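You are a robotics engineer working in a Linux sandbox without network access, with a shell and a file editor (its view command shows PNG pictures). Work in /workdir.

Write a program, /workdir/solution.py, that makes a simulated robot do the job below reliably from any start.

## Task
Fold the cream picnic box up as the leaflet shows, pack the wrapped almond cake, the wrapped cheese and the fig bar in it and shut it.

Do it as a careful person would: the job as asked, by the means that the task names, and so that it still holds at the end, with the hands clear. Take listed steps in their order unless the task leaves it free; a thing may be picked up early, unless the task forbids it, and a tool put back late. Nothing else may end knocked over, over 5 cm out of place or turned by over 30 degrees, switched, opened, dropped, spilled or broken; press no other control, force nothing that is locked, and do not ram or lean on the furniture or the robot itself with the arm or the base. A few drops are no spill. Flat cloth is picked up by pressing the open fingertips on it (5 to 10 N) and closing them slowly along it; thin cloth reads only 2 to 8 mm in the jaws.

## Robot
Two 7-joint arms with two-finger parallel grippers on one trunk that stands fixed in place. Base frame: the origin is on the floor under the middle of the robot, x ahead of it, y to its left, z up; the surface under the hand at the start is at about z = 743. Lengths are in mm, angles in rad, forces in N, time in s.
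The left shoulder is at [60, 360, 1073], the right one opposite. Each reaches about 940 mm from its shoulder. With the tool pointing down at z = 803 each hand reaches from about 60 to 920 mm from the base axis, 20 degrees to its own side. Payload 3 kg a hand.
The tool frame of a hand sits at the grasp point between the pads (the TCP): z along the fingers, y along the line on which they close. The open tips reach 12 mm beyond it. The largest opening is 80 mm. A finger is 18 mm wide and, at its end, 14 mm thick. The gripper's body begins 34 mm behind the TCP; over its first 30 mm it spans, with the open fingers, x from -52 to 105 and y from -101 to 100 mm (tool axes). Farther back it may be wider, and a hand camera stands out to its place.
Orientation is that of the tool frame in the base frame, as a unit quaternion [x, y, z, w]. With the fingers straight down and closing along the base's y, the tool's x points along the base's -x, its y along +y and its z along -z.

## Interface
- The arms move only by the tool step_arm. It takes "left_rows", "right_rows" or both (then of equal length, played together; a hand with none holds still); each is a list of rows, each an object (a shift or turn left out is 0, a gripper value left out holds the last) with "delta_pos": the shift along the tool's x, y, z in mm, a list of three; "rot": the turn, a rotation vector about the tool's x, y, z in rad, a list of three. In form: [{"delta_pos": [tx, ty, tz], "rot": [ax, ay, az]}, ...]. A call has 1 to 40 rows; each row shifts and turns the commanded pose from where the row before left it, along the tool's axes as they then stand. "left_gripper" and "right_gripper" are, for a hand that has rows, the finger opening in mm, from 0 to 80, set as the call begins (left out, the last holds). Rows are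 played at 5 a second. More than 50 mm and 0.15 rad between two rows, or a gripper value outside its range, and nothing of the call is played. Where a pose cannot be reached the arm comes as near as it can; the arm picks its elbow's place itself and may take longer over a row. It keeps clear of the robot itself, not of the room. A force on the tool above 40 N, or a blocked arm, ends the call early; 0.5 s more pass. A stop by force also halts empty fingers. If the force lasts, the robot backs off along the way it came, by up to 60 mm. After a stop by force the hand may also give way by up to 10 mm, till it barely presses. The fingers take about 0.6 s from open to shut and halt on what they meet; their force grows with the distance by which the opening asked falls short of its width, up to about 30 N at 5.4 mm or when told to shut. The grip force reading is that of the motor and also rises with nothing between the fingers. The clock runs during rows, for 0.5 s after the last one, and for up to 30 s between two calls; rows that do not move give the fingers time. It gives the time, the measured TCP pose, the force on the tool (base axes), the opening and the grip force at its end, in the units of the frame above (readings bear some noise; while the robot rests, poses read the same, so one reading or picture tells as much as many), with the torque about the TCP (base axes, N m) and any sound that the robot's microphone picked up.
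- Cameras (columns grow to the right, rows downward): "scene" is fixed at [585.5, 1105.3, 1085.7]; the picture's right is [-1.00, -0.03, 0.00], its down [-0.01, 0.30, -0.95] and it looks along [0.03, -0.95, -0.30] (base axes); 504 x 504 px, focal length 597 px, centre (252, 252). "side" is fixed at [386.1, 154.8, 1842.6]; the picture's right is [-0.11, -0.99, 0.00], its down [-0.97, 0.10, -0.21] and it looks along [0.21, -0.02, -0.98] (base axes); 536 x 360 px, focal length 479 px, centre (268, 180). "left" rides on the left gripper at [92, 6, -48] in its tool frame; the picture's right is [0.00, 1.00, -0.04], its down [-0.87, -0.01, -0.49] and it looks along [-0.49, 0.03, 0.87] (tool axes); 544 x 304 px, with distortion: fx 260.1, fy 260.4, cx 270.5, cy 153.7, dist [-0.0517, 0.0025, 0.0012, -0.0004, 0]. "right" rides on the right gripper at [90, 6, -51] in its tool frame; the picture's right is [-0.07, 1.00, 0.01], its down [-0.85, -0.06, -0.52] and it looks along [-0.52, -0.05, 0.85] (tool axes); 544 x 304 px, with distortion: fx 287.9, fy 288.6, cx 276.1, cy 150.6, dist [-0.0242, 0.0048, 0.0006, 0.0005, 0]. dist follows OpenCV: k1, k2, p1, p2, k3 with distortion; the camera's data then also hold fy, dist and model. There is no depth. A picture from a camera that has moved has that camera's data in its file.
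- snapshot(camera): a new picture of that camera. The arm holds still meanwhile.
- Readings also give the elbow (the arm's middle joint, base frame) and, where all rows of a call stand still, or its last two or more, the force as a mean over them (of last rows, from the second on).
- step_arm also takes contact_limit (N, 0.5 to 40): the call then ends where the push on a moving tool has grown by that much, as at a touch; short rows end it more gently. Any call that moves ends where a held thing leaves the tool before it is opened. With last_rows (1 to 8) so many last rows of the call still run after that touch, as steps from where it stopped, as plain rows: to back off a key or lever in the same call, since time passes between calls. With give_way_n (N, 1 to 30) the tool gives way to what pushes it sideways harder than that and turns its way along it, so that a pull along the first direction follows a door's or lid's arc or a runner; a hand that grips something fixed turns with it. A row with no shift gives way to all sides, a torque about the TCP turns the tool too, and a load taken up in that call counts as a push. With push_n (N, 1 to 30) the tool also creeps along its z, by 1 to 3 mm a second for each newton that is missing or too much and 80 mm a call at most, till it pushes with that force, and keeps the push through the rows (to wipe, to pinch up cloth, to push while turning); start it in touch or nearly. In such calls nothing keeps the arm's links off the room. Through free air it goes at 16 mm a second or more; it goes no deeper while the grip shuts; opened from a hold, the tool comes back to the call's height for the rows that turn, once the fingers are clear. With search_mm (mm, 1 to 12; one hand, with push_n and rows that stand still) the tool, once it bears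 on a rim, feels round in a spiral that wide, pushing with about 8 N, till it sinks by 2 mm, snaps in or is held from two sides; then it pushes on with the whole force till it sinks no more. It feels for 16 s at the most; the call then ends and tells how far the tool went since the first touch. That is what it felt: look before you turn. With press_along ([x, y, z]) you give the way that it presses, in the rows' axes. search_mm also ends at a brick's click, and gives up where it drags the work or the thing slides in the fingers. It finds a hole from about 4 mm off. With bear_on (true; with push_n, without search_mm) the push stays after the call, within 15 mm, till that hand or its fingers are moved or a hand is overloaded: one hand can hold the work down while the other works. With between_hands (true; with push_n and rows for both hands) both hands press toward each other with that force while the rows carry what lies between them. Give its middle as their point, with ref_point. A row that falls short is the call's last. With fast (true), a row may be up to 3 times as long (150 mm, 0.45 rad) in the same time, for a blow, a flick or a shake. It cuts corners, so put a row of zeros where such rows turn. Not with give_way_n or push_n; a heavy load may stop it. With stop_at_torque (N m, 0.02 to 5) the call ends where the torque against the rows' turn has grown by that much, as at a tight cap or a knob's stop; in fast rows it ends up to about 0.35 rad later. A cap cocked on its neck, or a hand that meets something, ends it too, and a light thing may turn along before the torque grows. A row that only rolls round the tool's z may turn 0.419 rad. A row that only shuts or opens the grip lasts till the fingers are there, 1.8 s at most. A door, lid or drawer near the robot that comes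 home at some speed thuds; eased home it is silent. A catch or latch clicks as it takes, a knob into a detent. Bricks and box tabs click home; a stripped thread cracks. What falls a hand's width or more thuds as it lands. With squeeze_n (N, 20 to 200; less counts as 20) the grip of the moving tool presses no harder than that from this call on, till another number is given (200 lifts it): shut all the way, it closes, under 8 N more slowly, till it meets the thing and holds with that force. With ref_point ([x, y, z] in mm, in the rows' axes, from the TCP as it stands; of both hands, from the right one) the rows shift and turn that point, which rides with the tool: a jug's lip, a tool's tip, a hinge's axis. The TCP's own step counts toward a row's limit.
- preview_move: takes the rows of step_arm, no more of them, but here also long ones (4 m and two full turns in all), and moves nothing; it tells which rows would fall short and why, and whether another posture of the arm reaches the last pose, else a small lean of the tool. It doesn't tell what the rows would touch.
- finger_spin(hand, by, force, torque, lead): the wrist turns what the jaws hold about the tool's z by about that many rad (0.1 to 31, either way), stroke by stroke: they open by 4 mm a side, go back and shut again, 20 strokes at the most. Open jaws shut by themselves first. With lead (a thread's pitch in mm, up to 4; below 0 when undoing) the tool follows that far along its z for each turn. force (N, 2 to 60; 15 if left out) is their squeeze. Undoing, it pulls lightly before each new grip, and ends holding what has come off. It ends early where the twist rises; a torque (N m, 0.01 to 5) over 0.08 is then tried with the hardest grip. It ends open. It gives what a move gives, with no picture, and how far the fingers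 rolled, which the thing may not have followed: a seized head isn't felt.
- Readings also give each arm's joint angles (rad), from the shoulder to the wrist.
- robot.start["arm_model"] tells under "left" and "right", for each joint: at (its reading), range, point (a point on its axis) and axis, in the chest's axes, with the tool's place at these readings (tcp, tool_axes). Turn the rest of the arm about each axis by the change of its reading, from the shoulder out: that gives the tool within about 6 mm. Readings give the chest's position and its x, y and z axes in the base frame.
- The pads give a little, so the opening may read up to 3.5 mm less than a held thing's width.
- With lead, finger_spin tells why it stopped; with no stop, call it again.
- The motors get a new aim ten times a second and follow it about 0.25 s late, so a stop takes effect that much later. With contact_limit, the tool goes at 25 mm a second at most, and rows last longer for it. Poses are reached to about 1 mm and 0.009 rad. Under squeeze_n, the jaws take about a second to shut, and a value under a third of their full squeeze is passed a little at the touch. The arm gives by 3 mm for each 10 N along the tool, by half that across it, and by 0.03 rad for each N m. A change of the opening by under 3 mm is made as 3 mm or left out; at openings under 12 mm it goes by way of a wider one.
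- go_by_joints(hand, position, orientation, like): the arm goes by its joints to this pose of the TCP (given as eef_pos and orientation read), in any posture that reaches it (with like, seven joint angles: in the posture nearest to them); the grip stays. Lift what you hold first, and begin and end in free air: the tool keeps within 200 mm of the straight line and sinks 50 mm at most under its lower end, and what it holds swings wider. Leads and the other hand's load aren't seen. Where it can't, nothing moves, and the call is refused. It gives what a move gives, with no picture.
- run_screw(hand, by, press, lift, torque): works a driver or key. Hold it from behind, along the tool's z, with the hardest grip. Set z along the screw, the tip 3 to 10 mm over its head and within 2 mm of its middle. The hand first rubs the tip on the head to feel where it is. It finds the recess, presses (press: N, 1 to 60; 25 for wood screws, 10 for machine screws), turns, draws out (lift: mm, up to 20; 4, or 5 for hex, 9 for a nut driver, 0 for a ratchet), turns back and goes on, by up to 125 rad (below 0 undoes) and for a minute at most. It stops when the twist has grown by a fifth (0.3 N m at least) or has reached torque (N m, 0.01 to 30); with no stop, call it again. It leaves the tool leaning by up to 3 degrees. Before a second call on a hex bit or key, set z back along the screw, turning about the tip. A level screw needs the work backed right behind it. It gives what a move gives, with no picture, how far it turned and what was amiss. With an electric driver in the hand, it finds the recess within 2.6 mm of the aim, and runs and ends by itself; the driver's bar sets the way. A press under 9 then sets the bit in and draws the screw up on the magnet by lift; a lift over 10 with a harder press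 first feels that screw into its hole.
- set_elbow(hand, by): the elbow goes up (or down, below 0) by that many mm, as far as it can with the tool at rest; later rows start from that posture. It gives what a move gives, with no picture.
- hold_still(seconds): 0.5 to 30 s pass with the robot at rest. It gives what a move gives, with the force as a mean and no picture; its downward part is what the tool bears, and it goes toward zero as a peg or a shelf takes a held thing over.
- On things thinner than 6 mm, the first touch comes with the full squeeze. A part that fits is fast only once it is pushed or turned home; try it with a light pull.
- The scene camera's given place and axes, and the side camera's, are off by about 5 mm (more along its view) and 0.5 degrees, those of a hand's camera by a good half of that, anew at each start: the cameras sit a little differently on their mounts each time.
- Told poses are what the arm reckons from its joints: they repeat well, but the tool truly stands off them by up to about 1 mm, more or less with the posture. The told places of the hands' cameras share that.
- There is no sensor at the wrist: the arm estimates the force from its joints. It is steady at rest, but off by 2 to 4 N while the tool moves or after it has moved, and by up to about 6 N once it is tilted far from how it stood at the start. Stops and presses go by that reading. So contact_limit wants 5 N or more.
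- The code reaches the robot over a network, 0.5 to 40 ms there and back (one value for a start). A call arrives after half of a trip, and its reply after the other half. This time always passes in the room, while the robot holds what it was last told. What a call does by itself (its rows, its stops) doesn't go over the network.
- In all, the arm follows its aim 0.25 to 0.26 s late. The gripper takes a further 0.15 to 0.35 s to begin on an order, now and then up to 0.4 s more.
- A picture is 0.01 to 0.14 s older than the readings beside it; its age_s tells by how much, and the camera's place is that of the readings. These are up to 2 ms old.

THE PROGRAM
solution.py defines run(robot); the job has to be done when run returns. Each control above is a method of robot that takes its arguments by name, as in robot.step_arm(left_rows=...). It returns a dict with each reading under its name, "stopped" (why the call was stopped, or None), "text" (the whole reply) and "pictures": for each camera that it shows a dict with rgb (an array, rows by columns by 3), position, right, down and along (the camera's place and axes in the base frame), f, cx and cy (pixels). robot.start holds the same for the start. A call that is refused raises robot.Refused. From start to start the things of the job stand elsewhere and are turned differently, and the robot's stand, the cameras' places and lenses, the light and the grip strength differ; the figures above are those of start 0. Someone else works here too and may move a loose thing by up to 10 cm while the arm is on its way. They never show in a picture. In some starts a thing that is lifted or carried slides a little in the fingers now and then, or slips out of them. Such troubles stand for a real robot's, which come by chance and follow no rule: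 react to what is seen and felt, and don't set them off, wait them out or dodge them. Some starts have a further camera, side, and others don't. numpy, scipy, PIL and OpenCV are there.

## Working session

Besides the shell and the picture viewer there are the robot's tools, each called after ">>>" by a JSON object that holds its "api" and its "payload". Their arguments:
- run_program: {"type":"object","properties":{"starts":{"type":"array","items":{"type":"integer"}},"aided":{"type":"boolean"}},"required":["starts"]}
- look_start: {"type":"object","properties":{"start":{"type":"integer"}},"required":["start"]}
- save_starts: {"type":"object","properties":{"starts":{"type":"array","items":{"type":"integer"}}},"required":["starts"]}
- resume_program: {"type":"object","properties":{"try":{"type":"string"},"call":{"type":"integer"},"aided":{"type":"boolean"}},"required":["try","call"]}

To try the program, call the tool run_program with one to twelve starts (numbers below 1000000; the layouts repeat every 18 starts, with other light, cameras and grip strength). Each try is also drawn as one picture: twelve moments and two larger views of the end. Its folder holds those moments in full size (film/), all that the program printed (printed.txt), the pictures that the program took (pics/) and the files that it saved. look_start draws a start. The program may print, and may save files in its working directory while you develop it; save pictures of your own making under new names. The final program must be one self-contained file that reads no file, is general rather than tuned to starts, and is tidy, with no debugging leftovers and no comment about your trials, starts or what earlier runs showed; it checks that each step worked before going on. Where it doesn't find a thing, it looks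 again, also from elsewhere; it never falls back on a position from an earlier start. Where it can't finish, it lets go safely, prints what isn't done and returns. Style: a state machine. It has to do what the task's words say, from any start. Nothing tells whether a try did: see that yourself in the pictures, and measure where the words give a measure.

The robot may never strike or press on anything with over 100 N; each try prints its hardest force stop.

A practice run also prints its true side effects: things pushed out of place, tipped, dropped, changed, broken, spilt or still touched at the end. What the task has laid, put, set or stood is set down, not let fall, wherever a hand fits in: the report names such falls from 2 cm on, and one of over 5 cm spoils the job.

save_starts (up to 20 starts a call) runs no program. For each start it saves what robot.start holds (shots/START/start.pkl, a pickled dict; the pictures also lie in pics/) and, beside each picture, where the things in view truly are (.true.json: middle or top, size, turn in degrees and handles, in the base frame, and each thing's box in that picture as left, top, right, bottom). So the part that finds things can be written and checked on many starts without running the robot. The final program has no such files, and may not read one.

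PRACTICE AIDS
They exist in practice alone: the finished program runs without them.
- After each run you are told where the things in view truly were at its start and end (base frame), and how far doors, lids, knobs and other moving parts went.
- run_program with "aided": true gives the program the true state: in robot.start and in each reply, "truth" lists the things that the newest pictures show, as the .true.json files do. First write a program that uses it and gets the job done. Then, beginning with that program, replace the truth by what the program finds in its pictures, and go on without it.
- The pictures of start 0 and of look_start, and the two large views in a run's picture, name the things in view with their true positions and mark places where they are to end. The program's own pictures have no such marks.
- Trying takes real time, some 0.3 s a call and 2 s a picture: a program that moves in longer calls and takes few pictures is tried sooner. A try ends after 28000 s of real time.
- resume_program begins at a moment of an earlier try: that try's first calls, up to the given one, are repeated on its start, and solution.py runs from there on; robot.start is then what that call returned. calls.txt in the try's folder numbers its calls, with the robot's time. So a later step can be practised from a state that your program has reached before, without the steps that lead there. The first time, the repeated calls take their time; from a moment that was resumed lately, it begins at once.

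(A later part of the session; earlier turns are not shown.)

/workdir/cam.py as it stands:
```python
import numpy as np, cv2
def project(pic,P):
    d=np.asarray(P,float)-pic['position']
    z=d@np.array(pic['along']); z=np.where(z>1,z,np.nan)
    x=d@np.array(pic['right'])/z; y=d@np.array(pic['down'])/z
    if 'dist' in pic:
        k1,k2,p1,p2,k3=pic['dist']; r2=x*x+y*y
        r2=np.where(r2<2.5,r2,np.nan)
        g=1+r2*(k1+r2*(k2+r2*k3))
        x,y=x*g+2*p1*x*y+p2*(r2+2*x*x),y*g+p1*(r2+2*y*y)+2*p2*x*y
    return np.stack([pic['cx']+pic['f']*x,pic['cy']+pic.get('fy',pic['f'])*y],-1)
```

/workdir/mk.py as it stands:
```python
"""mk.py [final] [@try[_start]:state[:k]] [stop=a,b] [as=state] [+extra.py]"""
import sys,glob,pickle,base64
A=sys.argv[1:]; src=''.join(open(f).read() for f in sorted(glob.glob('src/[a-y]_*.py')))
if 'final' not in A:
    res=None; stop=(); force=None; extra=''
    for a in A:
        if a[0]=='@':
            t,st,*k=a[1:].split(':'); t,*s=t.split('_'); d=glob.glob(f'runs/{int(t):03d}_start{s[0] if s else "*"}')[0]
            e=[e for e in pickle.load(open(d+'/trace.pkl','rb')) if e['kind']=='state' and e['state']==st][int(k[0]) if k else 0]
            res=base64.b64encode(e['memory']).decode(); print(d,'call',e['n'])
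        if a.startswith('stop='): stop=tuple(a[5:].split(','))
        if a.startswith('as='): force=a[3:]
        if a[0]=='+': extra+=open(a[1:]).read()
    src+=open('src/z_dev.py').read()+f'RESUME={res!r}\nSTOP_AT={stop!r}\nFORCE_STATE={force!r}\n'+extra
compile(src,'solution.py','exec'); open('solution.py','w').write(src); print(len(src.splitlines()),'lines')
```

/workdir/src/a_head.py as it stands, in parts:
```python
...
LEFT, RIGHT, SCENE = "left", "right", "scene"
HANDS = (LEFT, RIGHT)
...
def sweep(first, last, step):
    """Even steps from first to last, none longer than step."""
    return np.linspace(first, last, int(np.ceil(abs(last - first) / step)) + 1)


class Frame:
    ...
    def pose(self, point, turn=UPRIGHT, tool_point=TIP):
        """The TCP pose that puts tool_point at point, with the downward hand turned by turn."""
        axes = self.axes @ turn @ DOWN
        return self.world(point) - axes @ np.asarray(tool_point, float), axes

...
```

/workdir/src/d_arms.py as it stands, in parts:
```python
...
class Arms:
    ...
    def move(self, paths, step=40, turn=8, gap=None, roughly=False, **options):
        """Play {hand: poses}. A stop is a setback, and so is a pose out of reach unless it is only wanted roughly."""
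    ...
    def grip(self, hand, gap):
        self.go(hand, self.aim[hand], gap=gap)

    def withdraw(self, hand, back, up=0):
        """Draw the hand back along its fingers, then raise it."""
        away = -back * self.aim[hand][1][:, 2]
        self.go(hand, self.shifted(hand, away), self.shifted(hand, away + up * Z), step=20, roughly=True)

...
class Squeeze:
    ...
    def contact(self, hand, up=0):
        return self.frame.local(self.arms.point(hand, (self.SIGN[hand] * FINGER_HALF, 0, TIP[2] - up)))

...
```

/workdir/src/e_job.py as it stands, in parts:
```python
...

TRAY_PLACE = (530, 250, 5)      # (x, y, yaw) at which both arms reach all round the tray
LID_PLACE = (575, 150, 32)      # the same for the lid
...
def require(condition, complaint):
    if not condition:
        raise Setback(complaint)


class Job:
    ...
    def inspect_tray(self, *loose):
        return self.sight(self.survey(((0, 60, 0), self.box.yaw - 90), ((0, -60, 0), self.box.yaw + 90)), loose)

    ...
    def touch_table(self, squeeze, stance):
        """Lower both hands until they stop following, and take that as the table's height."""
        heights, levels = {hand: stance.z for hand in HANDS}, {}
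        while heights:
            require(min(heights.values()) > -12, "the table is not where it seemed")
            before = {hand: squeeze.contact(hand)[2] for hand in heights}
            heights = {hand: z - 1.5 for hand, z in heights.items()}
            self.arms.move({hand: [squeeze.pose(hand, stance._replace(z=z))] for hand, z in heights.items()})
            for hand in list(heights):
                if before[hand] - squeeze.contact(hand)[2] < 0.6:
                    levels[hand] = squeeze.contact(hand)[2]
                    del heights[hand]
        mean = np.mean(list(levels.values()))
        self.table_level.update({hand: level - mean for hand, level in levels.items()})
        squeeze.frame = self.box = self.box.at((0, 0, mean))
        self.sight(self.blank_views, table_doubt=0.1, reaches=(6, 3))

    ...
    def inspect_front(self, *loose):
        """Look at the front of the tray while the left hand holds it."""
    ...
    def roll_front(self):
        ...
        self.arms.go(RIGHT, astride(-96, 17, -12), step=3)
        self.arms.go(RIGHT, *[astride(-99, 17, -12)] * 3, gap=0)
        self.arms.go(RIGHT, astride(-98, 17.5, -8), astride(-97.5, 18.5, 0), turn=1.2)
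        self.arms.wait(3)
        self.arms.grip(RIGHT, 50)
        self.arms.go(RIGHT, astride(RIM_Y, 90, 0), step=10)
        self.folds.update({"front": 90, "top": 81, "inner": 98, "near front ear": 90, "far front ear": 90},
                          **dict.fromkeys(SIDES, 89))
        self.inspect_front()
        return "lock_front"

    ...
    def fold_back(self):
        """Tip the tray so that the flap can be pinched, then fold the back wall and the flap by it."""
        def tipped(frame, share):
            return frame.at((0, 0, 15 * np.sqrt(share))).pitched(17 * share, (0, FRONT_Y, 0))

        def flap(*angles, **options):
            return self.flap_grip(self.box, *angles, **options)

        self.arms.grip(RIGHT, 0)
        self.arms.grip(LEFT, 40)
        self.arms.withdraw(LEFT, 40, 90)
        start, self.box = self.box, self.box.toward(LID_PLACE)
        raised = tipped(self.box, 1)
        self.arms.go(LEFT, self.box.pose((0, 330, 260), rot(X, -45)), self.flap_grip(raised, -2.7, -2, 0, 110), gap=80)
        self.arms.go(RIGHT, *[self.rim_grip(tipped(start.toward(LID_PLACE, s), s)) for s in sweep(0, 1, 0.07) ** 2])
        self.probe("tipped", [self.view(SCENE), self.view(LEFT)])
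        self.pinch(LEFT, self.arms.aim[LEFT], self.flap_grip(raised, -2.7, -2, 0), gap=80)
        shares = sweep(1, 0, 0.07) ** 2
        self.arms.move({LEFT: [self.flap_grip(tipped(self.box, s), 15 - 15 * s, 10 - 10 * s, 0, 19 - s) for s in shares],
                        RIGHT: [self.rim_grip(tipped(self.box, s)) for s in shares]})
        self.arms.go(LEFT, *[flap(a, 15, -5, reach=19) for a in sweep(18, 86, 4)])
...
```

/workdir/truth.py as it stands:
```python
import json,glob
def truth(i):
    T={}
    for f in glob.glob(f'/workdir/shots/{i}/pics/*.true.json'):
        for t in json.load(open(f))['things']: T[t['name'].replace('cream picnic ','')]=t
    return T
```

>>> {"api": "run_program", "payload": {"starts": [12,0], "aided": true}}

```text
start 12: the program ran to its end; ended at 213 s after 106 calls; force stops 0; side effects: wj box right side is still touched; picture: runs/052_start12/film.png
truly, at the start (base frame, mm): cream picnic box middle [651.0, 251.0, 745.0], turned 10.0 degrees; wrapped almond cake middle [603.0, -173.0, 765.0], turned -34.0 degrees; cream picnic box inside top [651.0, 253.0, 747.0], turned 10.0 degrees; wrapped cheese middle [654.0, -97.0, 763.0], turned -88.0 degrees; fig bar middle [735.0, -69.0, 764.0], turned 129.0 degrees; cream picnic box left side middle [531.0, 231.0, 745.0], turned to 0.0 degrees (shut 90.0, open 0.0); picnic serving board middle [671.0, -119.0, 749.0], turned 133.0 degrees; cream picnic box left back ear middle [510.0, 356.0, 745.0], turned to 0.0 degrees (shut 90.0, open 0.0); cream picnic box back wall middle [630.0, 377.0, 745.0], turned to -0.0 degrees (shut 90.0, open 0.0); cream picnic box left front ear middle [552.0, 105.0, 745.0], turned to -0.0 degrees (shut 90.0, open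 0.0); cream picnic box front wall middle [672.0, 126.0, 745.0], turned to -0.0 degrees (shut 90.0, open 0.0); cream picnic box left lid wing middle [498.0, 482.0, 745.0], turned to 0.0 degrees (shut 90.0, open 0.0); cream picnic box right side middle [772.0, 272.0, 745.0], turned to 0.0 degrees (shut 90.0, open 0.0); cream picnic box lid middle [610.0, 497.0, 745.0], turned to 0.0 degrees (shut 90.0, open 0.0); cream picnic box right back ear middle [750.0, 397.0, 745.0], turned to 0.0 degrees (shut 90.0, open 0.0); cream picnic box wall top middle [677.0, 97.0, 745.0], turned to -0.0 degrees (shut 90.0, open 0.0)
truly, at the end (base frame, mm): cream picnic box middle [532.0, 250.0, 745.0], turned 7.0 degrees; wrapped almond cake middle [603.0, -173.0, 765.0], turned -34.0 degrees; cream picnic box inside top [532.0, 251.0, 747.0], turned 7.0 degrees; wrapped cheese middle [654.0, -97.0, 763.0], turned -88.0 degrees; fig bar middle [735.0, -69.0, 764.0], turned 129.0 degrees; cream picnic box right back ear middle [589.0, 355.0, 771.0], turned to 90.9 degrees (shut 90.0, open 0.0); cream picnic box right side middle [628.0, 261.0, 771.0], turned to 88.6 degrees (shut 90.0, open 0.0); cream picnic box wall top middle [543.0, 152.0, 797.0], turned to 69.8 degrees (shut 90.0, open 0.0); cream picnic box inner wall middle [543.0, 156.0, 773.0], turned to 107.7 degrees (shut 90.0, open 0.0); cream picnic box front wall middle [543.0, 149.0, 771.0], turned to 89.7 degrees (shut 90.0, open 0.0); cream picnic box left front ear middle [476.0, 144.0, 772.0], turned to 89.6 degrees (shut 90.0, open 0.0); cream picnic box back wall middle [517.0, 376.0, 745.0], turned to 0.0 degrees (shut 90.0, open 0.0); cream picnic box right front ear middle [610.0, 160.0, 771.0], turned to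 89.6 degrees (shut 90.0, open 0.0); cream picnic box left side middle [435.0, 239.0, 771.0], turned to 88.3 degrees (shut 90.0, open 0.0); cream picnic box left back ear middle [453.0, 338.0, 771.0], turned to 93.6 degrees (shut 90.0, open 0.0); cream picnic box right lid wing middle [614.0, 514.0, 745.0], turned to 0.3 degrees (shut 90.0, open 0.0)
truly, parts that move: cream picnic box left side turns from 90 (shut) to 0 (open) degrees: 0 at the start, 0 to 133.5 on the way, 88.3 at the end; cream picnic box left back ear turns from 90 (shut) to 0 (open) degrees: 0 at the start, 0 to 162.2 on the way, 93.6 at the end; cream picnic box back wall turns from 90 (shut) to 0 (open) degrees: -0 at the start, -1 to 1.5 on the way, 0 at the end; cream picnic box left front ear turns from 90 (shut) to 0 (open) degrees: -0 at the start, -0.2 to 126.5 on the way, 89.6 at the end; cream picnic box front wall turns from 90 (shut) to 0 (open) degrees: -0 at the start, -0.5 to 91 on the way, 89.7 at the end; cream picnic box left lid wing turns from 90 (shut) to 0 (open) degrees: 0 at the start, 0 to 0.2 on the way, 0.2 at the end; cream picnic box right side turns from 90 (shut) to 0 (open) degrees: 0 at the start, 0 to 134 on the way, 88.6 at the end; cream picnic box lid turns from 90 (shut) to 0 (open) degrees: 0 at the start, 0 to 0 on the way, -0 at the end

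start 0: the program ran to its end; ended at 138 s after 72 calls; force stops 1, the hardest at 40 N; side effects: wj box right side is still touched; wj figs is still touched; picture: runs/052_start0/film.png
truly, at the start (base frame, mm): cream picnic box middle [586.0, 234.0, 744.0], turned 11.0 degrees; wrapped almond cake middle [550.0, -223.0, 764.0], turned -33.0 degrees; cream picnic box inside top [586.0, 235.0, 746.0], turned 11.0 degrees; wrapped cheese middle [589.0, -130.0, 763.0], turned -19.0 degrees; fig bar middle [636.0, -75.0, 762.0], turned -31.0 degrees; picnic serving board middle [594.0, -148.0, 748.0], turned 143.0 degrees; cream picnic box back wall middle [562.0, 359.0, 744.0], turned to -0.0 degrees (shut 90.0, open 0.0); cream picnic box right back ear middle [682.0, 381.0, 744.0], turned to 0.0 degrees (shut 90.0, open 0.0); cream picnic box right side middle [706.0, 257.0, 744.0], turned to 0.0 degrees (shut 90.0, open 0.0); cream picnic box lid middle [539.0, 478.0, 744.0], turned to 0.0 degrees (shut 90.0, open 0.0); cream picnic box left back ear middle [442.0, 335.0, 744.0], turned to 0.0 degrees (shut 90.0, open 0.0); cream picnic box right lid wing middle [648.0, 503.0, 744.0], turned to 0.0 degrees (shut 90.0, open 0.0); cream picnic box left side middle [466.0, 210.0, 744.0], turned to 0.0 degrees (shut 90.0, open 0.0); cream picnic box left lid wing middle [428.0, 460.0, 744.0], turned to 0.0 degrees (shut 90.0, open 0.0); cream picnic box front wall middle [611.0, 109.0, 744.0], turned to -0.0 degrees (shut 90.0, open 0.0); cream picnic box right front ear middle [730.0, 132.0, 744.0], turned to -0.0 degrees (shut 90.0, open 0.0)
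truly, at the end (base frame, mm): cream picnic box middle [528.0, 248.0, 763.0], turned 6.0 degrees; wrapped almond cake middle [550.0, -222.0, 764.0], turned -33.0 degrees; cream picnic box inside top [528.0, 250.0, 764.0], turned 6.0 degrees; wrapped cheese middle [589.0, -130.0, 763.0], turned -19.0 degrees; fig bar middle [636.0, -75.0, 762.0], turned -31.0 degrees; cream picnic box right back ear middle [589.0, 353.0, 806.0], turned to 90.3 degrees (shut 90.0, open 0.0); cream picnic box inner wall middle [548.0, 65.0, 763.0], turned to 0.2 degrees (shut 90.0, open 0.0); cream picnic box right side middle [628.0, 259.0, 801.0], turned to 71.8 degrees (shut 90.0, open 0.0); cream picnic box wall top middle [545.0, 93.0, 762.0], turned to 0.3 degrees (shut 90.0, open 0.0); cream picnic box front wall middle [542.0, 122.0, 762.0], turned to 0.0 degrees (shut 90.0, open 0.0); cream picnic box right front ear middle [611.0, 150.0, 806.0], turned to 73.6 degrees (shut 90.0, open 0.0); cream picnic box back wall middle [514.0, 375.0, 763.0], turned to -0.0 degrees (shut 90.0, open 0.0); cream picnic box left front ear middle [459.0, 133.0, 784.0], turned to 71.5 degrees (shut 90.0, open 0.0); cream picnic box left back ear middle [438.0, 335.0, 784.0], turned to 94.5 degrees (shut 90.0, open 0.0); cream picnic box right lid wing middle [611.0, 511.0, 778.0], turned to 0.1 degrees (shut 90.0, open 0.0); picnic serving board middle [594.0, -148.0, 748.0], turned 143.0 degrees
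truly, parts that move: cream picnic box back wall turns from 90 (shut) to 0 (open) degrees: -0 at the start, -1 to 1.7 on the way, -0 at the end; cream picnic box right back ear turns from 90 (shut) to 0 (open) degrees: 0 at the start, 0 to 156.3 on the way, 90.3 at the end; cream picnic box right side turns from 90 (shut) to 0 (open) degrees: 0 at the start, 0 to 134 on the way, 71.8 at the end; cream picnic box lid turns from 90 (shut) to 0 (open) degrees: 0 at the start, 0 to 0.1 on the way, 0 at the end; cream picnic box left back ear turns from 90 (shut) to 0 (open) degrees: 0 at the start, 0 to 164.2 on the way, 94.5 at the end; cream picnic box right lid wing turns from 90 (shut) to 0 (open) degrees: 0 at the start, 0 to 0.1 on the way, 0.1 at the end; cream picnic box left side turns from 90 (shut) to 0 (open) degrees: 0 at the start, 0 to 133.8 on the way, 74.1 at the end; cream picnic box left lid wing turns from 90 (shut) to 0 (open) degrees: 0 at the start, 0 to 0.3 on the way, 0.3 at the end
```

```bash
cd /workdir && python3 tv.py 52; python3 tv.py 52_12 raise_front roll_front lock_front; python3 tv.py 52_0 raise_front; python3 tv.py 52_0 10 30; grep -n "palm\|TEXT" runs/038*/log.txt runs/040*/log.txt | cut -c1-200
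```

```text
052_start0 |find_blank@0 (-0.6,0.9,-0.0 a96) |fold_sides@9 (-0.6,1.0,-0.0 a96) (0.0,0.6,0.0 a95 L76/77 R77/77) |fold_back_ears@36 (0.0,0.3,0.2 a93 L77/77 R71/72) |fold_front_ears@53 (-0.1,0.8,0.2 a68 L74/74 R78/79) |raise_front@69 [72 STOP row 7 (right hand): the force on the tool passed its limit at 40 N ] <<SETBACK stopped in row 7 (right hand): the force on the tool passed its limit at 40 N (the readings are from after the stop); the commanded pose is now the measured one>> END L=74 R=72 LF=72 RF=74 LB=94 RB=90
052_start12 |find_blank@0 (0.8,1.3,-0.0 a96) |fold_sides@9 (0.9,1.3,0.0 a96) (0.3,1.0,0.2 a84 L77/76 R77/77) |fold_back_ears@35 (0.6,0.9,0.2 a84 L77/77 R71/71) |fold_front_ears@52 (0.9,1.1,0.3 a72 L75/74 R81/80) |raise_front@68 (0.1,0.8,0.3 a68 F46/47 T3/1) |roll_front@81 (0.2,-0.2,0.1 a74) |lock_front@105 [106 SHORT r row 17: the arm would meet the other arm; short by 7.0 mm and 0.122 ra] <<SETBACK out of reach, approached as far as the arm can: row 17 (row 17: the arm would meet the other arm; short by 7.0 mm and 0.122 rad>> END L=88 R=89 LF=90 RF=90 LB=94 RB=91 F=90 T=70 I=108
69 raise_:670 R(55,-200,93.1)F(0,0,-1)g44.0>43.9/0.1
70 raise_:671 L(101,60,60.2)F(1,1,2) R=72 box=532,249,761,6/8
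71 raise_:672 R(55,-200,19.3)F(0,-1,1)
72 raise_:673 R(55,-187,19.6)F(0,-4,-1) box=533,250,761,6/8
73 raise_:674 L(101,61,29.2)F(0,4,4) R(55,-179,34.0)F(0,-5,-2) R=80 F=12 T=8 I=7 box=532,250,743,6/0
74 raise_:676 R(55,-74,102.0)F(-1,-3,-1) L=72 LF=93 RF=93 F=91 T=7 I=6
75 raise_:677
76 raise_:678 L(101,60,29.0)F(0,-1,7) R(55,-174,123.7)F(1,0,-2) LF=72 RF=78 F=48 T=1 I=1
77 inspec:658 R(-32,-202,189.6)F(0,-1,-1)g80.0>80.0/0.0
79 inspec:658 R(-109,-130,189.4)F(0,-1,-1)g80.0>80.0/0.1 F=47
82 roll_f:696 L(97,61,29.7)F(0,1,8) R(-110,-182,51.5)F(0,-1,-0) R=89 RF=86 box=532,250,743,7/0
83 roll_f:698 R(-115,-88,69.7)F(1,-3,-0) L=71 R=88 LF=89 RF=89 F=88 T=4 I=3 box=531,251,743,6/0
84 roll_f:699 L(97,61,29.7)F(3,3,6) R(-85,-86,70.1)F(-3,-3,-2) L=86 R=89 LF=90 RF=90 F=90 T=5 I=4 box=533,250,743,7/0
85 roll_f:700 L(97,62,29.7)F(0,4,6) R(-79,-23,44.0)F(-3,-5,8) L=90 T=93 I=13 box=531,253,743,6/0
86 roll_f:711 R(-50,-105,43.3)F(-3,0,3) R=90 T=96 I=10 box=534,249,743,7/0
87 roll_f:713 R(-49,-101,42.9)F(0,0,2)g73.3>73.2/0.3 box=534,248,743,7/0
88 roll_f:713 R(-49,-98,43.2)F(0,0,2)g66.7>67.3/0.7
89 roll_f:713 R(-49,-95,43.0)F(0,-2,2)g60.0>60.2/0.0 I=11 box=534,249,743,7/0
90 roll_f:713 R(-49,-92,43.5)F(1,-3,2)g53.3>53.4/0.1 box=534,248,743,7/0
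91 roll_f:713 R(-49,-88,43.5)F(0,-2,2)g46.7>46.4/0.0 box=534,249,743,7/0
92 roll_f:713 R(-50,-85,43.5)F(-1,-2,3)g40.0>41.2/2.7 I=10
93 roll_f:714 R(-49,-87,34.7)F(-2,-1,7) T=98 I=26
94 roll_f:715 R(-49,-94,25.3)F(0,-1,5)g30.0>30.0/3.0 I=52 box=534,248,743,7/0
95 roll_f:716 R(-49,-96,18.3)F(0,1,4) T=97 I=59
96 roll_f:717 R(-49,-100,18.5)F(-3,-6,7)g0.0>12.2/27.2 L=89 R=89 T=71 I=109 box=534,251,743,7/0
97 roll_f:718 R(-51,-99,17.5)F(-2,-2,-0) L=88 T=70 I=110 box=533,250,743,7/0
98 roll_f:719 T=71
99 roll_f:720 R(-50,-99,17.3)F(0,0,-1)g50.0>50.4/0.1 T=70 I=109 box=532,250,743,7/0
100 roll_f:721 R(-50,-100,88.9)F(0,0,-2)
101 inspec:658 R(-32,-202,189.3)F(-1,0,-1)g80.0>80.0/0.1 I=108
103 inspec:658 R(-109,-131,189.7)F(1,-2,-2)g80.0>80.0/0.0
106 lock_f:732 R(-25,-107,111.9)F(-1,0,-1)g30.0>30.0/0.1 SHORT r row 17: the arm would meet the other arm; short by 7.0 mm and 0.122 ra
<< SETBACK out of reach, approached as far as the arm can: row 17 (row 17: the arm would meet the other arm; short by 7.0 mm and 0.122 rad
70 raise_:670 R(55,-200,95.3)F(1,2,1)g44.0>43.9/0.1 R=80
71 raise_:671 L(100,61,58.6)F(1,2,-2) R=72 box=527,249,761,6/8
72 raise_:672 R(56,-201,23.3)F(-4,0,12) box=528,248,761,6/8 cake=550,-222,764/-33/0 STOP row 7 (right hand): the force on the tool passed its limit at 40 N 
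<< SETBACK stopped in row 7 (right hand): the force on the tool passed its limit at 40 N (the readings are from after the stop); the commanded pose is now the measured one
10 fold_s:576 L(162,0,60.0)F(1,1,-0)
11 fold_s:577 R(-162,1,62.2)F(0,2,1)
12 fold_s:578 L(162,0,15.4)F(0,1,0) R(-162,0,15.9)F(2,1,2)
16 fold_s:580 L(162,1,3.8)F(-1,0,2) R(-162,0,5.0)F(2,0,3)
17 touch_:562 L(162,1,2.8)F(0,0,2) R(-161,1,3.7)F(1,1,2)
18 touch_:562 L(162,-0,0.4)F(1,1,1) R(-162,1,2.7)F(1,1,2)
19 touch_:562 L(162,-0,-0.0)F(1,1,1) R(-162,1,1.1)F(0,0,2)
20 touch_:562 R(-161,1,-0.0)F(0,0,5)
21 touch_:562 R(-161,1,-0.0)F(0,1,6)
22 fold_s:582 L(162,-0,1.3)F(0,2,-0) R(-162,-0,2.6)F(2,1,1)
23 fold_s:585 L(156,1,7.5)F(11,2,-3) R(-156,1,6.2)F(-8,1,0) B=-1 box=586,234,748,11/0
24 fold_s:586 L(103,10,6.8)F(9,2,-0) R(-207,44,7.0)F(-5,1,2) box=530,249,748,5/0
26 fold_s:590 L(157,1,9.5)F(14,2,-1) R(-159,1,9.0)F(-13,-1,1) L=2 R=1 LB=1 RB=1 F=1 box=529,250,761,5/2
27 fold_s:597 L(154,2,8.4)F(28,3,1) R(-158,3,5.0)F(-30,-3,2) L=13 R=18 B=2 box=528,251,745,5/2
28 fold_s:598 L(127,1,33.7)F(10,2,3) R(-128,2,34.6)F(-7,1,3) L=66 R=64 B=0 box=528,250,742,5/0
29 fold_s:599 L(78,-0,26.8)F(4,0,3) R(-80,1,28.7)F(-3,3,6) L=133 R=134 LB=0 RB=0 F=0
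30 fold_s:599 L=134
runs/038_start12/log.txt:1:96 palm7 R(0.5,-97.2,9.3) F(-2,-1,3) L=89 R=89 LF=90 RF=90 LB=74 RB=94 F=90 T=80 I=100 box=[530,242,745]/5/0
runs/038_start12/log.txt:2:  TEXT 97 heard: click, click
runs/038_start12/log.txt:3:97 palm4 R(0.6,-97.0,9.2) F(-2,-1,9) T=81 I=98
runs/038_start12/log.txt:4:98 palm2 R(0.7,-96.1,9.2) F(-4,-2,12) LF=91
runs/038_start12/log.txt:10:  TEXT 109 left hand out of reach, approached as far as the arm can: row 10 (row 10: the arm would meet the other arm; short by 19.0 mm and 0.07 rad)
```

```bash
cd /workdir && python3 - <<'E'
from truth import truth
import numpy as np
for i in range(18):
    T=truth(i); o=[]
    for k in ('wrapped almond cake','wrapped cheese','fig bar','picnic serving board'):
        t=T.get(k)
        if not t: continue
        c=complex(*t['centre'][:2]); P=[c+np.exp(1j*np.radians(t['yaw']))*complex(a*t['size'][0],b*t['size'][1])/2 for a in(-1,1) for b in(-1,1)]
        p=max(P,key=lambda p:p.imag); o.append((round(p.imag),round(p.real),k[-5:]))
    print(i,max(o[:-1]),o[-1][:2],T['box']['centre'][:2],T['box']['yaw'],end=' | ' if i%2==0 else '\n')
E
cat ortho_all.py; ls v | head -50
```

```text
0 (-33, 600, 'g bar') (-7, 607) [586.0, 234.0] 11.0 | 1 (-59, 579, 'heese') (-26, 575) [617.0, 280.0] 8.0
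2 (-89, 721, 'g bar') (-81, 762) [593.0, 171.0] 9.0 | 3 (-66, 444, ' cake') (-35, 472) [482.0, 212.0] 6.0
4 (-78, 577, 'g bar') (-55, 591) [516.0, 189.0] 22.0 | 5 (-304, 554, 'g bar') (-292, 732) [572.0, 84.0] 5.0
6 (-65, 813, ' cake') (-32, 753) [578.0, 199.0] 4.0 | 7 (-6, 748, ' cake') (-161, 800) [533.0, 279.0] 11.0
8 (-172, 458, ' cake') (-160, 669) [568.0, 99.0] 54.0 | 9 (-25, 668, ' cake') (-184, 521) [612.0, 226.0] -3.0
10 (-136, 654, ' cake') (-115, 635) [609.0, 181.0] 21.0 | 11 (-85, 462, 'g bar') (-59, 451) [653.0, 129.0] -4.0
12 (-23, 717, 'g bar') (18, 710) [651.0, 251.0] 10.0 | 13 (-52, 650, ' cake') (-39, 655) [675.0, 243.0] 18.0
14 (-92, 552, 'g bar') (-83, 521) [536.0, 297.0] 13.0 | 15 (-57, 697, 'g bar') (-30, 504) [526.0, 208.0] 16.0
16 (-91, 566, 'g bar') (-22, 560) [630.0, 238.0] -27.0 | 17 (-217, 619, 'g bar') (-169, 590) [499.0, 102.0] 29.0
import pickle,cv2,numpy as np,sys
from cam import *
from truth import *
ims=[]
for i in range(18):
    s=pickle.load(open(f'shots/{i}/start.pkl','rb')); z=truth(i)['box']['foot_top_z'][0]
    xs=np.arange(1100,50,-3.); ys=np.arange(850,-550,-3.); YY,XX=np.meshgrid(ys,xs); P=np.stack([XX,YY,0*XX+z],-1)
    out=None
    for c in ('scene','side'):
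        p=s['pictures'][c]; uv=np.nan_to_num(project(p,P),nan=-99).astype(np.float32)
        im=cv2.remap(p['rgb'],uv[...,0],uv[...,1],cv2.INTER_LINEAR)[:,:,::-1].copy()
        out=im if out is None else np.where(im.sum(-1,keepdims=True)>0,im,out)
    for x in range(200,1100,100):
        for y in range(-400,900,100): cv2.circle(out,(int((850-y)/3),int((1100-x)/3)),3 if (x,y)==(500,200) else 1,(0,0,255),-1)
    cv2.putText(out,str(i),(5,25),0,0.8,(0,255,255),2); ims.append(out)
ims+=[0*ims[0]]*2
cv2.imwrite('v/a.png',np.vstack([np.hstack(ims[4*r:4*r+4]) for r in range(5)]))
a.png
all.png
b.png
e.png
r.png
scene0.png
scene1.png
side0.png
side1.png
```

```bash
cd /workdir && cat > ed.py <<'E'
def sub(f,*pairs):
    p='src/'+f; s=open(p).read()
    for a,b in zip(pairs[::2],pairs[1::2]):
        assert s.count(a)==1,(s.count(a),a); s=s.replace(a,b)
    open(p,'w').write(s)
def cut(f,a,b,new):
    p='src/'+f; s=open(p).read(); assert s.count(a)==1,(s.count(a),a); i=s.index(a); j=s.index(b,i) if b else len(s)
    open(p,'w').write(s[:i]+new+s[j:])
E
python3 - <<'E'
from ed import *
sub('e_job.py','(530, 250, 5) ','(525, 305, 3) ',
'''        self.inspect_front()
        return "lock_front"''','''        self.arms.grip(LEFT, 40)
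        self.arms.withdraw(LEFT, 40, 60)
        self.inspect_tray()
        return "lock_front"''',
'''        self.arms.grip(LEFT, 40)
        self.arms.withdraw(LEFT, 40, 90)
''','')
cut('e_job.py','        heights, levels = {hand','        mean = np.mean','''        def lag(hand, z):
            return squeeze.contact(hand)[2] - z

        free_lag, levels = {hand: lag(hand, stance.z) for hand in HANDS}, {}
        for z in sweep(stance.z - 1.5, -14, 1.5):
            moving = [hand for hand in HANDS if hand not in levels]
            if not moving:
                break
            self.arms.move({hand: [squeeze.pose(hand, stance._replace(z=z))] for hand in moving})
            levels.update({hand: squeeze.contact(hand)[2] for hand in moving if lag(hand, z) - free_lag[hand] > 2})
        require(len(levels) == 2, "the table is not where it seemed")
''')
E
python3 mk.py
```

```text
881 lines
```

>>> {"api": "run_program", "payload": {"starts": [0,9,11], "aided": true}}

```text
start 0: the program ran to its end; ended at 204 s after 107 calls; force stops 0; side effects: none; picture: runs/053_start0/film.png
truly, at the start (base frame, mm): cream picnic box middle [586.0, 234.0, 744.0], turned 11.0 degrees; wrapped almond cake middle [550.0, -223.0, 764.0], turned -33.0 degrees; cream picnic box inside top [586.0, 235.0, 746.0], turned 11.0 degrees; wrapped cheese middle [589.0, -130.0, 763.0], turned -19.0 degrees; fig bar middle [636.0, -75.0, 762.0], turned -31.0 degrees; picnic serving board middle [594.0, -148.0, 748.0], turned 143.0 degrees; cream picnic box back wall middle [562.0, 359.0, 744.0], turned to -0.0 degrees (shut 90.0, open 0.0); cream picnic box right back ear middle [682.0, 381.0, 744.0], turned to 0.0 degrees (shut 90.0, open 0.0); cream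 picnic box right side middle [706.0, 257.0, 744.0], turned to 0.0 degrees (shut 90.0, open 0.0); cream picnic box lid middle [539.0, 478.0, 744.0], turned to 0.0 degrees (shut 90.0, open 0.0); cream picnic box left back ear middle [442.0, 335.0, 744.0], turned to 0.0 degrees (shut 90.0, open 0.0); cream picnic box right lid wing middle [648.0, 503.0, 744.0], turned to 0.0 degrees (shut 90.0, open 0.0); cream picnic box left side middle [466.0, 210.0, 744.0], turned to 0.0 degrees (shut 90.0, open 0.0); cream picnic box left lid wing middle [428.0, 460.0, 744.0], turned to 0.0 degrees (shut 90.0, open 0.0); cream picnic box front wall middle [611.0, 109.0, 744.0], turned to -0.0 degrees (shut 90.0, open 0.0); cream picnic box right front ear middle [730.0, 132.0, 744.0], turned to -0.0 degrees (shut 90.0, open 0.0)
truly, at the end (base frame, mm): cream picnic box middle [518.0, 303.0, 744.0], turned 4.0 degrees; wrapped almond cake middle [550.0, -223.0, 764.0], turned -33.0 degrees; cream picnic box inside top [518.0, 304.0, 746.0], turned 4.0 degrees; wrapped cheese middle [589.0, -130.0, 763.0], turned -19.0 degrees; fig bar middle [636.0, -75.0, 762.0], turned -31.0 degrees; cream picnic box inner wall middle [527.0, 194.0, 799.0], turned to 59.4 degrees (shut 90.0, open 0.0); cream picnic box wall top middle [528.0, 170.0, 787.0], turned to 49.5 degrees (shut 90.0, open 0.0); cream picnic box front wall middle [527.0, 185.0, 764.0], turned to 50.9 degrees (shut 90.0, open 0.0); cream picnic box left front ear middle [455.0, 194.0, 774.0], turned to 80.4 degrees (shut 90.0, open 0.0); cream picnic box right front ear middle [598.0, 206.0, 774.0], turned to 81.7 degrees (shut 90.0, open 0.0); cream picnic box left back ear middle [438.0, 393.0, 774.0], turned to 94.4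 degrees (shut 90.0, open 0.0); cream picnic box right back ear middle [582.0, 406.0, 774.0], turned to 89.4 degrees (shut 90.0, open 0.0); cream picnic box back wall middle [508.0, 429.0, 744.0], turned to -0.0 degrees (shut 90.0, open 0.0); cream picnic box lid middle [498.0, 551.0, 744.0], turned to 0.0 degrees (shut 90.0, open 0.0); cream picnic box left lid wing middle [386.0, 546.0, 744.0], turned to 0.1 degrees (shut 90.0, open 0.0); cream picnic box right lid wing middle [610.0, 563.0, 744.0], turned to 0.1 degrees (shut 90.0, open 0.0)
truly, parts that move: cream picnic box back wall turns from 90 (shut) to 0 (open) degrees: -0 at the start, -0.9 to 1.8 on the way, -0 at the end; cream picnic box right back ear turns from 90 (shut) to 0 (open) degrees: 0 at the start, 0 to 154.9 on the way, 89.4 at the end; cream picnic box right side turns from 90 (shut) to 0 (open) degrees: 0 at the start, 0 to 130.2 on the way, 80.8 at the end; cream picnic box lid turns from 90 (shut) to 0 (open) degrees: 0 at the start, 0 to 0.1 on the way, 0 at the end; cream picnic box left back ear turns from 90 (shut) to 0 (open) degrees: 0 at the start, -1.1 to 164.8 on the way, 94.4 at the end; cream picnic box right lid wing turns from 90 (shut) to 0 (open) degrees: 0 at the start, 0 to 0.1 on the way, 0.1 at the end; cream picnic box left side turns from 90 (shut) to 0 (open) degrees: 0 at the start, 0 to 135.1 on the way, 81.4 at the end; cream picnic box left lid wing turns from 90 (shut) to 0 (open) degrees: 0 at the start, 0 to 0.1 on the way, 0.1 at the end

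start 9: the program ran to its end; ended at 14 s after 11 calls; force stops 0; side effects: none; picture: runs/053_start9/film.png
truly, at the start (base frame, mm): cream picnic box middle [612.0, 226.0, 740.0], turned -3.0 degrees; wrapped almond cake middle [647.0, -68.0, 759.0], turned -86.0 degrees; cream picnic box inside top [612.0, 228.0, 741.0], turned -3.0 degrees; wrapped cheese middle [621.0, -148.0, 759.0], turned 172.0 degrees; fig bar middle [568.0, -217.0, 758.0], turned -17.0 degrees; cream picnic box back wall middle [619.0, 353.0, 740.0], turned to -0.0 degrees (shut 90.0, open 0.0); cream picnic box left back ear middle [498.0, 360.0, 740.0], turned to 0.0 degrees (shut 90.0, open 0.0); cream picnic box left side middle [490.0, 233.0, 740.0], turned to 0.0 degrees (shut 90.0, open 0.0); cream picnic box right back ear middle [741.0, 346.0, 740.0], turned to 0.0 degrees (shut 90.0, open 0.0); cream picnic box lid middle [626.0, 475.0, 740.0], turned to 0.0 degrees (shut 90.0, open 0.0); cream picnic box right side middle [734.0, 219.0, 740.0], turned to 0.0 degrees (shut 90.0, open 0.0); cream picnic box left lid wing middle [515.0, 485.0, 740.0], turned to 0.0 degrees (shut 90.0, open 0.0); cream picnic box front wall middle [605.0, 99.0, 740.0], turned to -0.0 degrees (shut 90.0, open 0.0); cream picnic box right lid wing middle [739.0, 472.0, 740.0], turned to 0.0 degrees (shut 90.0, open 0.0); cream picnic box left front ear middle [483.0, 106.0, 740.0], turned to -0.0 degrees (shut 90.0, open 0.0); cream picnic box wall top middle [603.0, 70.0, 740.0], turned to -0.0 degrees (shut 90.0, open 0.0)
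truly, at the end (base frame, mm): cream picnic box middle [612.0, 226.0, 740.0], turned -3.0 degrees; wrapped almond cake middle [647.0, -68.0, 759.0], turned -86.0 degrees; cream picnic box inside top [612.0, 228.0, 741.0], turned -3.0 degrees; wrapped cheese middle [621.0, -148.0, 759.0], turned 172.0 degrees; fig bar middle [568.0, -217.0, 758.0], turned -17.0 degrees; cream picnic box right side middle [734.0, 219.0, 740.0], turned to 0.0 degrees (shut 90.0, open 0.0); picnic box leaflet middle [898.0, 242.0, 871.0], turned -88.0 degrees; cream picnic box right back ear middle [741.0, 346.0, 740.0], turned to 0.0 degrees (shut 90.0, open 0.0); cream picnic box right front ear middle [727.0, 92.0, 740.0], turned to -0.0 degrees (shut 90.0, open 0.0); cream picnic box left side middle [490.0, 233.0, 740.0], turned to 0.0 degrees (shut 90.0, open 0.0); cream picnic box left front ear middle [483.0, 106.0, 740.0], turned to -0.0 degrees (shut 90.0, open 0.0); cream picnic box back wall middle [619.0, 353.0, 740.0], turned to -0.0 degrees (shut 90.0, open 0.0); cream picnic box front wall middle [605.0, 99.0, 740.0], turned to -0.0 degrees (shut 90.0, open 0.0); cream picnic box wall top middle [603.0, 70.0, 740.0], turned to -0.0 degrees (shut 90.0, open 0.0); cream picnic box inner wall middle [602.0, 42.0, 740.0], turned to 0.0 degrees (shut 90.0, open 0.0); cream picnic box right lid wing middle [739.0, 472.0, 740.0], turned to 0.0 degrees (shut 90.0, open 0.0)
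truly, parts that move: cream picnic box back wall turns from 90 (shut) to 0 (open) degrees: -0 at the start, -0 to -0 on the way, -0 at the end; cream picnic box left back ear turns from 90 (shut) to 0 (open) degrees: 0 at the start, 0 to 0 on the way, 0 at the end; cream picnic box left side turns from 90 (shut) to 0 (open) degrees: 0 at the start, 0 to 0 on the way, 0 at the end; cream picnic box right back ear turns from 90 (shut) to 0 (open) degrees: 0 at the start, 0 to 0 on the way, 0 at the end; cream picnic box lid turns from 90 (shut) to 0 (open) degrees: 0 at the start, 0 to 0 on the way, 0 at the end; cream picnic box right side turns from 90 (shut) to 0 (open) degrees: 0 at the start, 0 to 0 on the way, 0 at the end; cream picnic box left lid wing turns from 90 (shut) to 0 (open) degrees: 0 at the start, 0 to 0 on the way, 0 at the end; cream picnic box front wall turns from 90 (shut) to 0 (open) degrees: -0 at the start, -0 to -0 on the way, -0 at the end

start 11: the program ran to its end; ended at 13 s after 11 calls; force stops 0; side effects: none; picture: runs/053_start11/film.png
truly, at the start (base frame, mm): cream picnic box middle [653.0, 129.0, 746.0], turned -4.0 degrees; wrapped almond cake middle [628.0, -186.0, 766.0], turned 3.0 degrees; cream picnic box inside top [653.0, 131.0, 748.0], turned -4.0 degrees; wrapped cheese middle [541.0, -159.0, 765.0], turned 78.0 degrees; fig bar middle [461.0, -142.0, 764.0], turned 71.0 degrees; picnic serving board middle [565.0, -167.0, 750.0], turned -103.0 degrees; cream picnic box left side middle [531.0, 137.0, 746.0], turned to 0.0 degrees (shut 90.0, open 0.0); cream picnic box left back ear middle [539.0, 263.0, 746.0], turned to 0.0 degrees (shut 90.0, open 0.0); cream picnic box back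 wall middle [661.0, 256.0, 746.0], turned to -0.0 degrees (shut 90.0, open 0.0); cream picnic box left front ear middle [523.0, 9.0, 746.0], turned to -0.0 degrees (shut 90.0, open 0.0); cream picnic box front wall middle [645.0, 2.0, 746.0], turned to -0.0 degrees (shut 90.0, open 0.0); cream picnic box wall top middle [643.0, -27.0, 746.0], turned to -0.0 degrees (shut 90.0, open 0.0); cream picnic box inner wall middle [641.0, -55.0, 746.0], turned to 0.0 degrees (shut 90.0, open 0.0); cream picnic box right side middle [775.0, 121.0, 746.0], turned to 0.0 degrees (shut 90.0, open 0.0); cream picnic box right back ear middle [783.0, 248.0, 746.0], turned to 0.0 degrees (shut 90.0, open 0.0); cream picnic box right front ear middle [767.0, -6.0, 746.0], turned to -0.0 degrees (shut 90.0, open 0.0)
truly, at the end (base frame, mm): cream picnic box middle [653.0, 129.0, 746.0], turned -4.0 degrees; wrapped almond cake middle [628.0, -186.0, 766.0], turned 3.0 degrees; cream picnic box inside top [653.0, 131.0, 748.0], turned -4.0 degrees; wrapped cheese middle [541.0, -159.0, 765.0], turned 78.0 degrees; fig bar middle [461.0, -142.0, 764.0], turned 71.0 degrees; cream picnic box right side middle [775.0, 121.0, 746.0], turned to 0.0 degrees (shut 90.0, open 0.0); cream picnic box right back ear middle [783.0, 248.0, 746.0], turned to 0.0 degrees (shut 90.0, open 0.0); cream picnic box right front ear middle [767.0, -6.0, 746.0], turned to -0.0 degrees (shut 90.0, open 0.0); picnic box leaflet middle [1000.0, 197.0, 877.0], turned -98.0 degrees; cream picnic box back wall middle [661.0, 256.0, 746.0], turned to -0.0 degrees (shut 90.0, open 0.0); cream picnic box front wall middle [645.0, 2.0, 746.0], turned to -0.0 degrees (shut 90.0, open 0.0); cream picnic box left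 front ear middle [523.0, 9.0, 746.0], turned to -0.0 degrees (shut 90.0, open 0.0); cream picnic box wall top middle [643.0, -27.0, 746.0], turned to -0.0 degrees (shut 90.0, open 0.0); cream picnic box inner wall middle [641.0, -55.0, 746.0], turned to 0.0 degrees (shut 90.0, open 0.0); cream picnic box right lid wing middle [781.0, 374.0, 746.0], turned to 0.0 degrees (shut 90.0, open 0.0); cream picnic box left side middle [531.0, 137.0, 746.0], turned to 0.0 degrees (shut 90.0, open 0.0)
truly, parts that move: cream picnic box left side turns from 90 (shut) to 0 (open) degrees: 0 at the start, 0 to 0 on the way, 0 at the end; cream picnic box left back ear turns from 90 (shut) to 0 (open) degrees: 0 at the start, 0 to 0 on the way, 0 at the end; cream picnic box back wall turns from 90 (shut) to 0 (open) degrees: -0 at the start, -0 to -0 on the way, -0 at the end; cream picnic box left front ear turns from 90 (shut) to 0 (open) degrees: -0 at the start, -0 to -0 on the way, -0 at the end; cream picnic box front wall turns from 90 (shut) to 0 (open) degrees: -0 at the start, -0 to -0 on the way, -0 at the end; cream picnic box wall top turns from 90 (shut) to 0 (open) degrees: -0 at the start, -0 to -0 on the way, -0 at the end; cream picnic box inner wall turns from 90 (shut) to 0 (open) degrees: 0 at the start, 0 to 0 on the way, 0 at the end; cream picnic box right side turns from 90 (shut) to 0 (open) degrees: 0 at the start, 0 to 0 on the way, 0 at the end
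```

```bash
cd /workdir && python3 tv.py 53
```

```text
053_start0 |find_blank@0 (-0.6,1.0,-0.0 a96) |fold_sides@9 (-0.6,1.0,0.0 a96) (-0.4,0.8,0.2 a93 L77/78 R74/75) |fold_back_ears@36 (-0.5,0.9,0.2 a92 L77/78 R69/69) |fold_front_ears@53 (-0.5,1.2,0.1 a68 L75/75 R79/80) |raise_front@69 (-1.1,2.5,0.3 a64 F44/47 T5/1) |roll_front@82 [96 STOP row 3 (right hand): the held thing left the tool] (0.6,2.3,-0.5 a-100) <<SETBACK the box does not look as expected>> END L=81 R=81 LF=80 RF=82 LB=94 RB=89 F=51 T=50 I=59
053_start9 |find_blank@0 (0.1,1.1,-0.0 a94) |fold_sides@9 [11 SHORT r row 3: the arm would meet the other arm; short by 32.0 mm and 0.07 rad] <<SETBACK out of reach, approached as far as the arm can: row 3 (row 3: the arm would meet the other arm; short by 32.0 mm and 0.07 rad>> END 
053_start11 |find_blank@0 (-0.9,1.9,-0.3 a93) |fold_sides@9 [11 SHORT r row 1: the arm would meet the other arm; short by 30.0 mm and 0.052 ra] <<SETBACK out of reach, approached as far as the arm can: row 1 (row 1: the arm would meet the other arm; short by 30.0 mm and 0.052 rad>> END 
```

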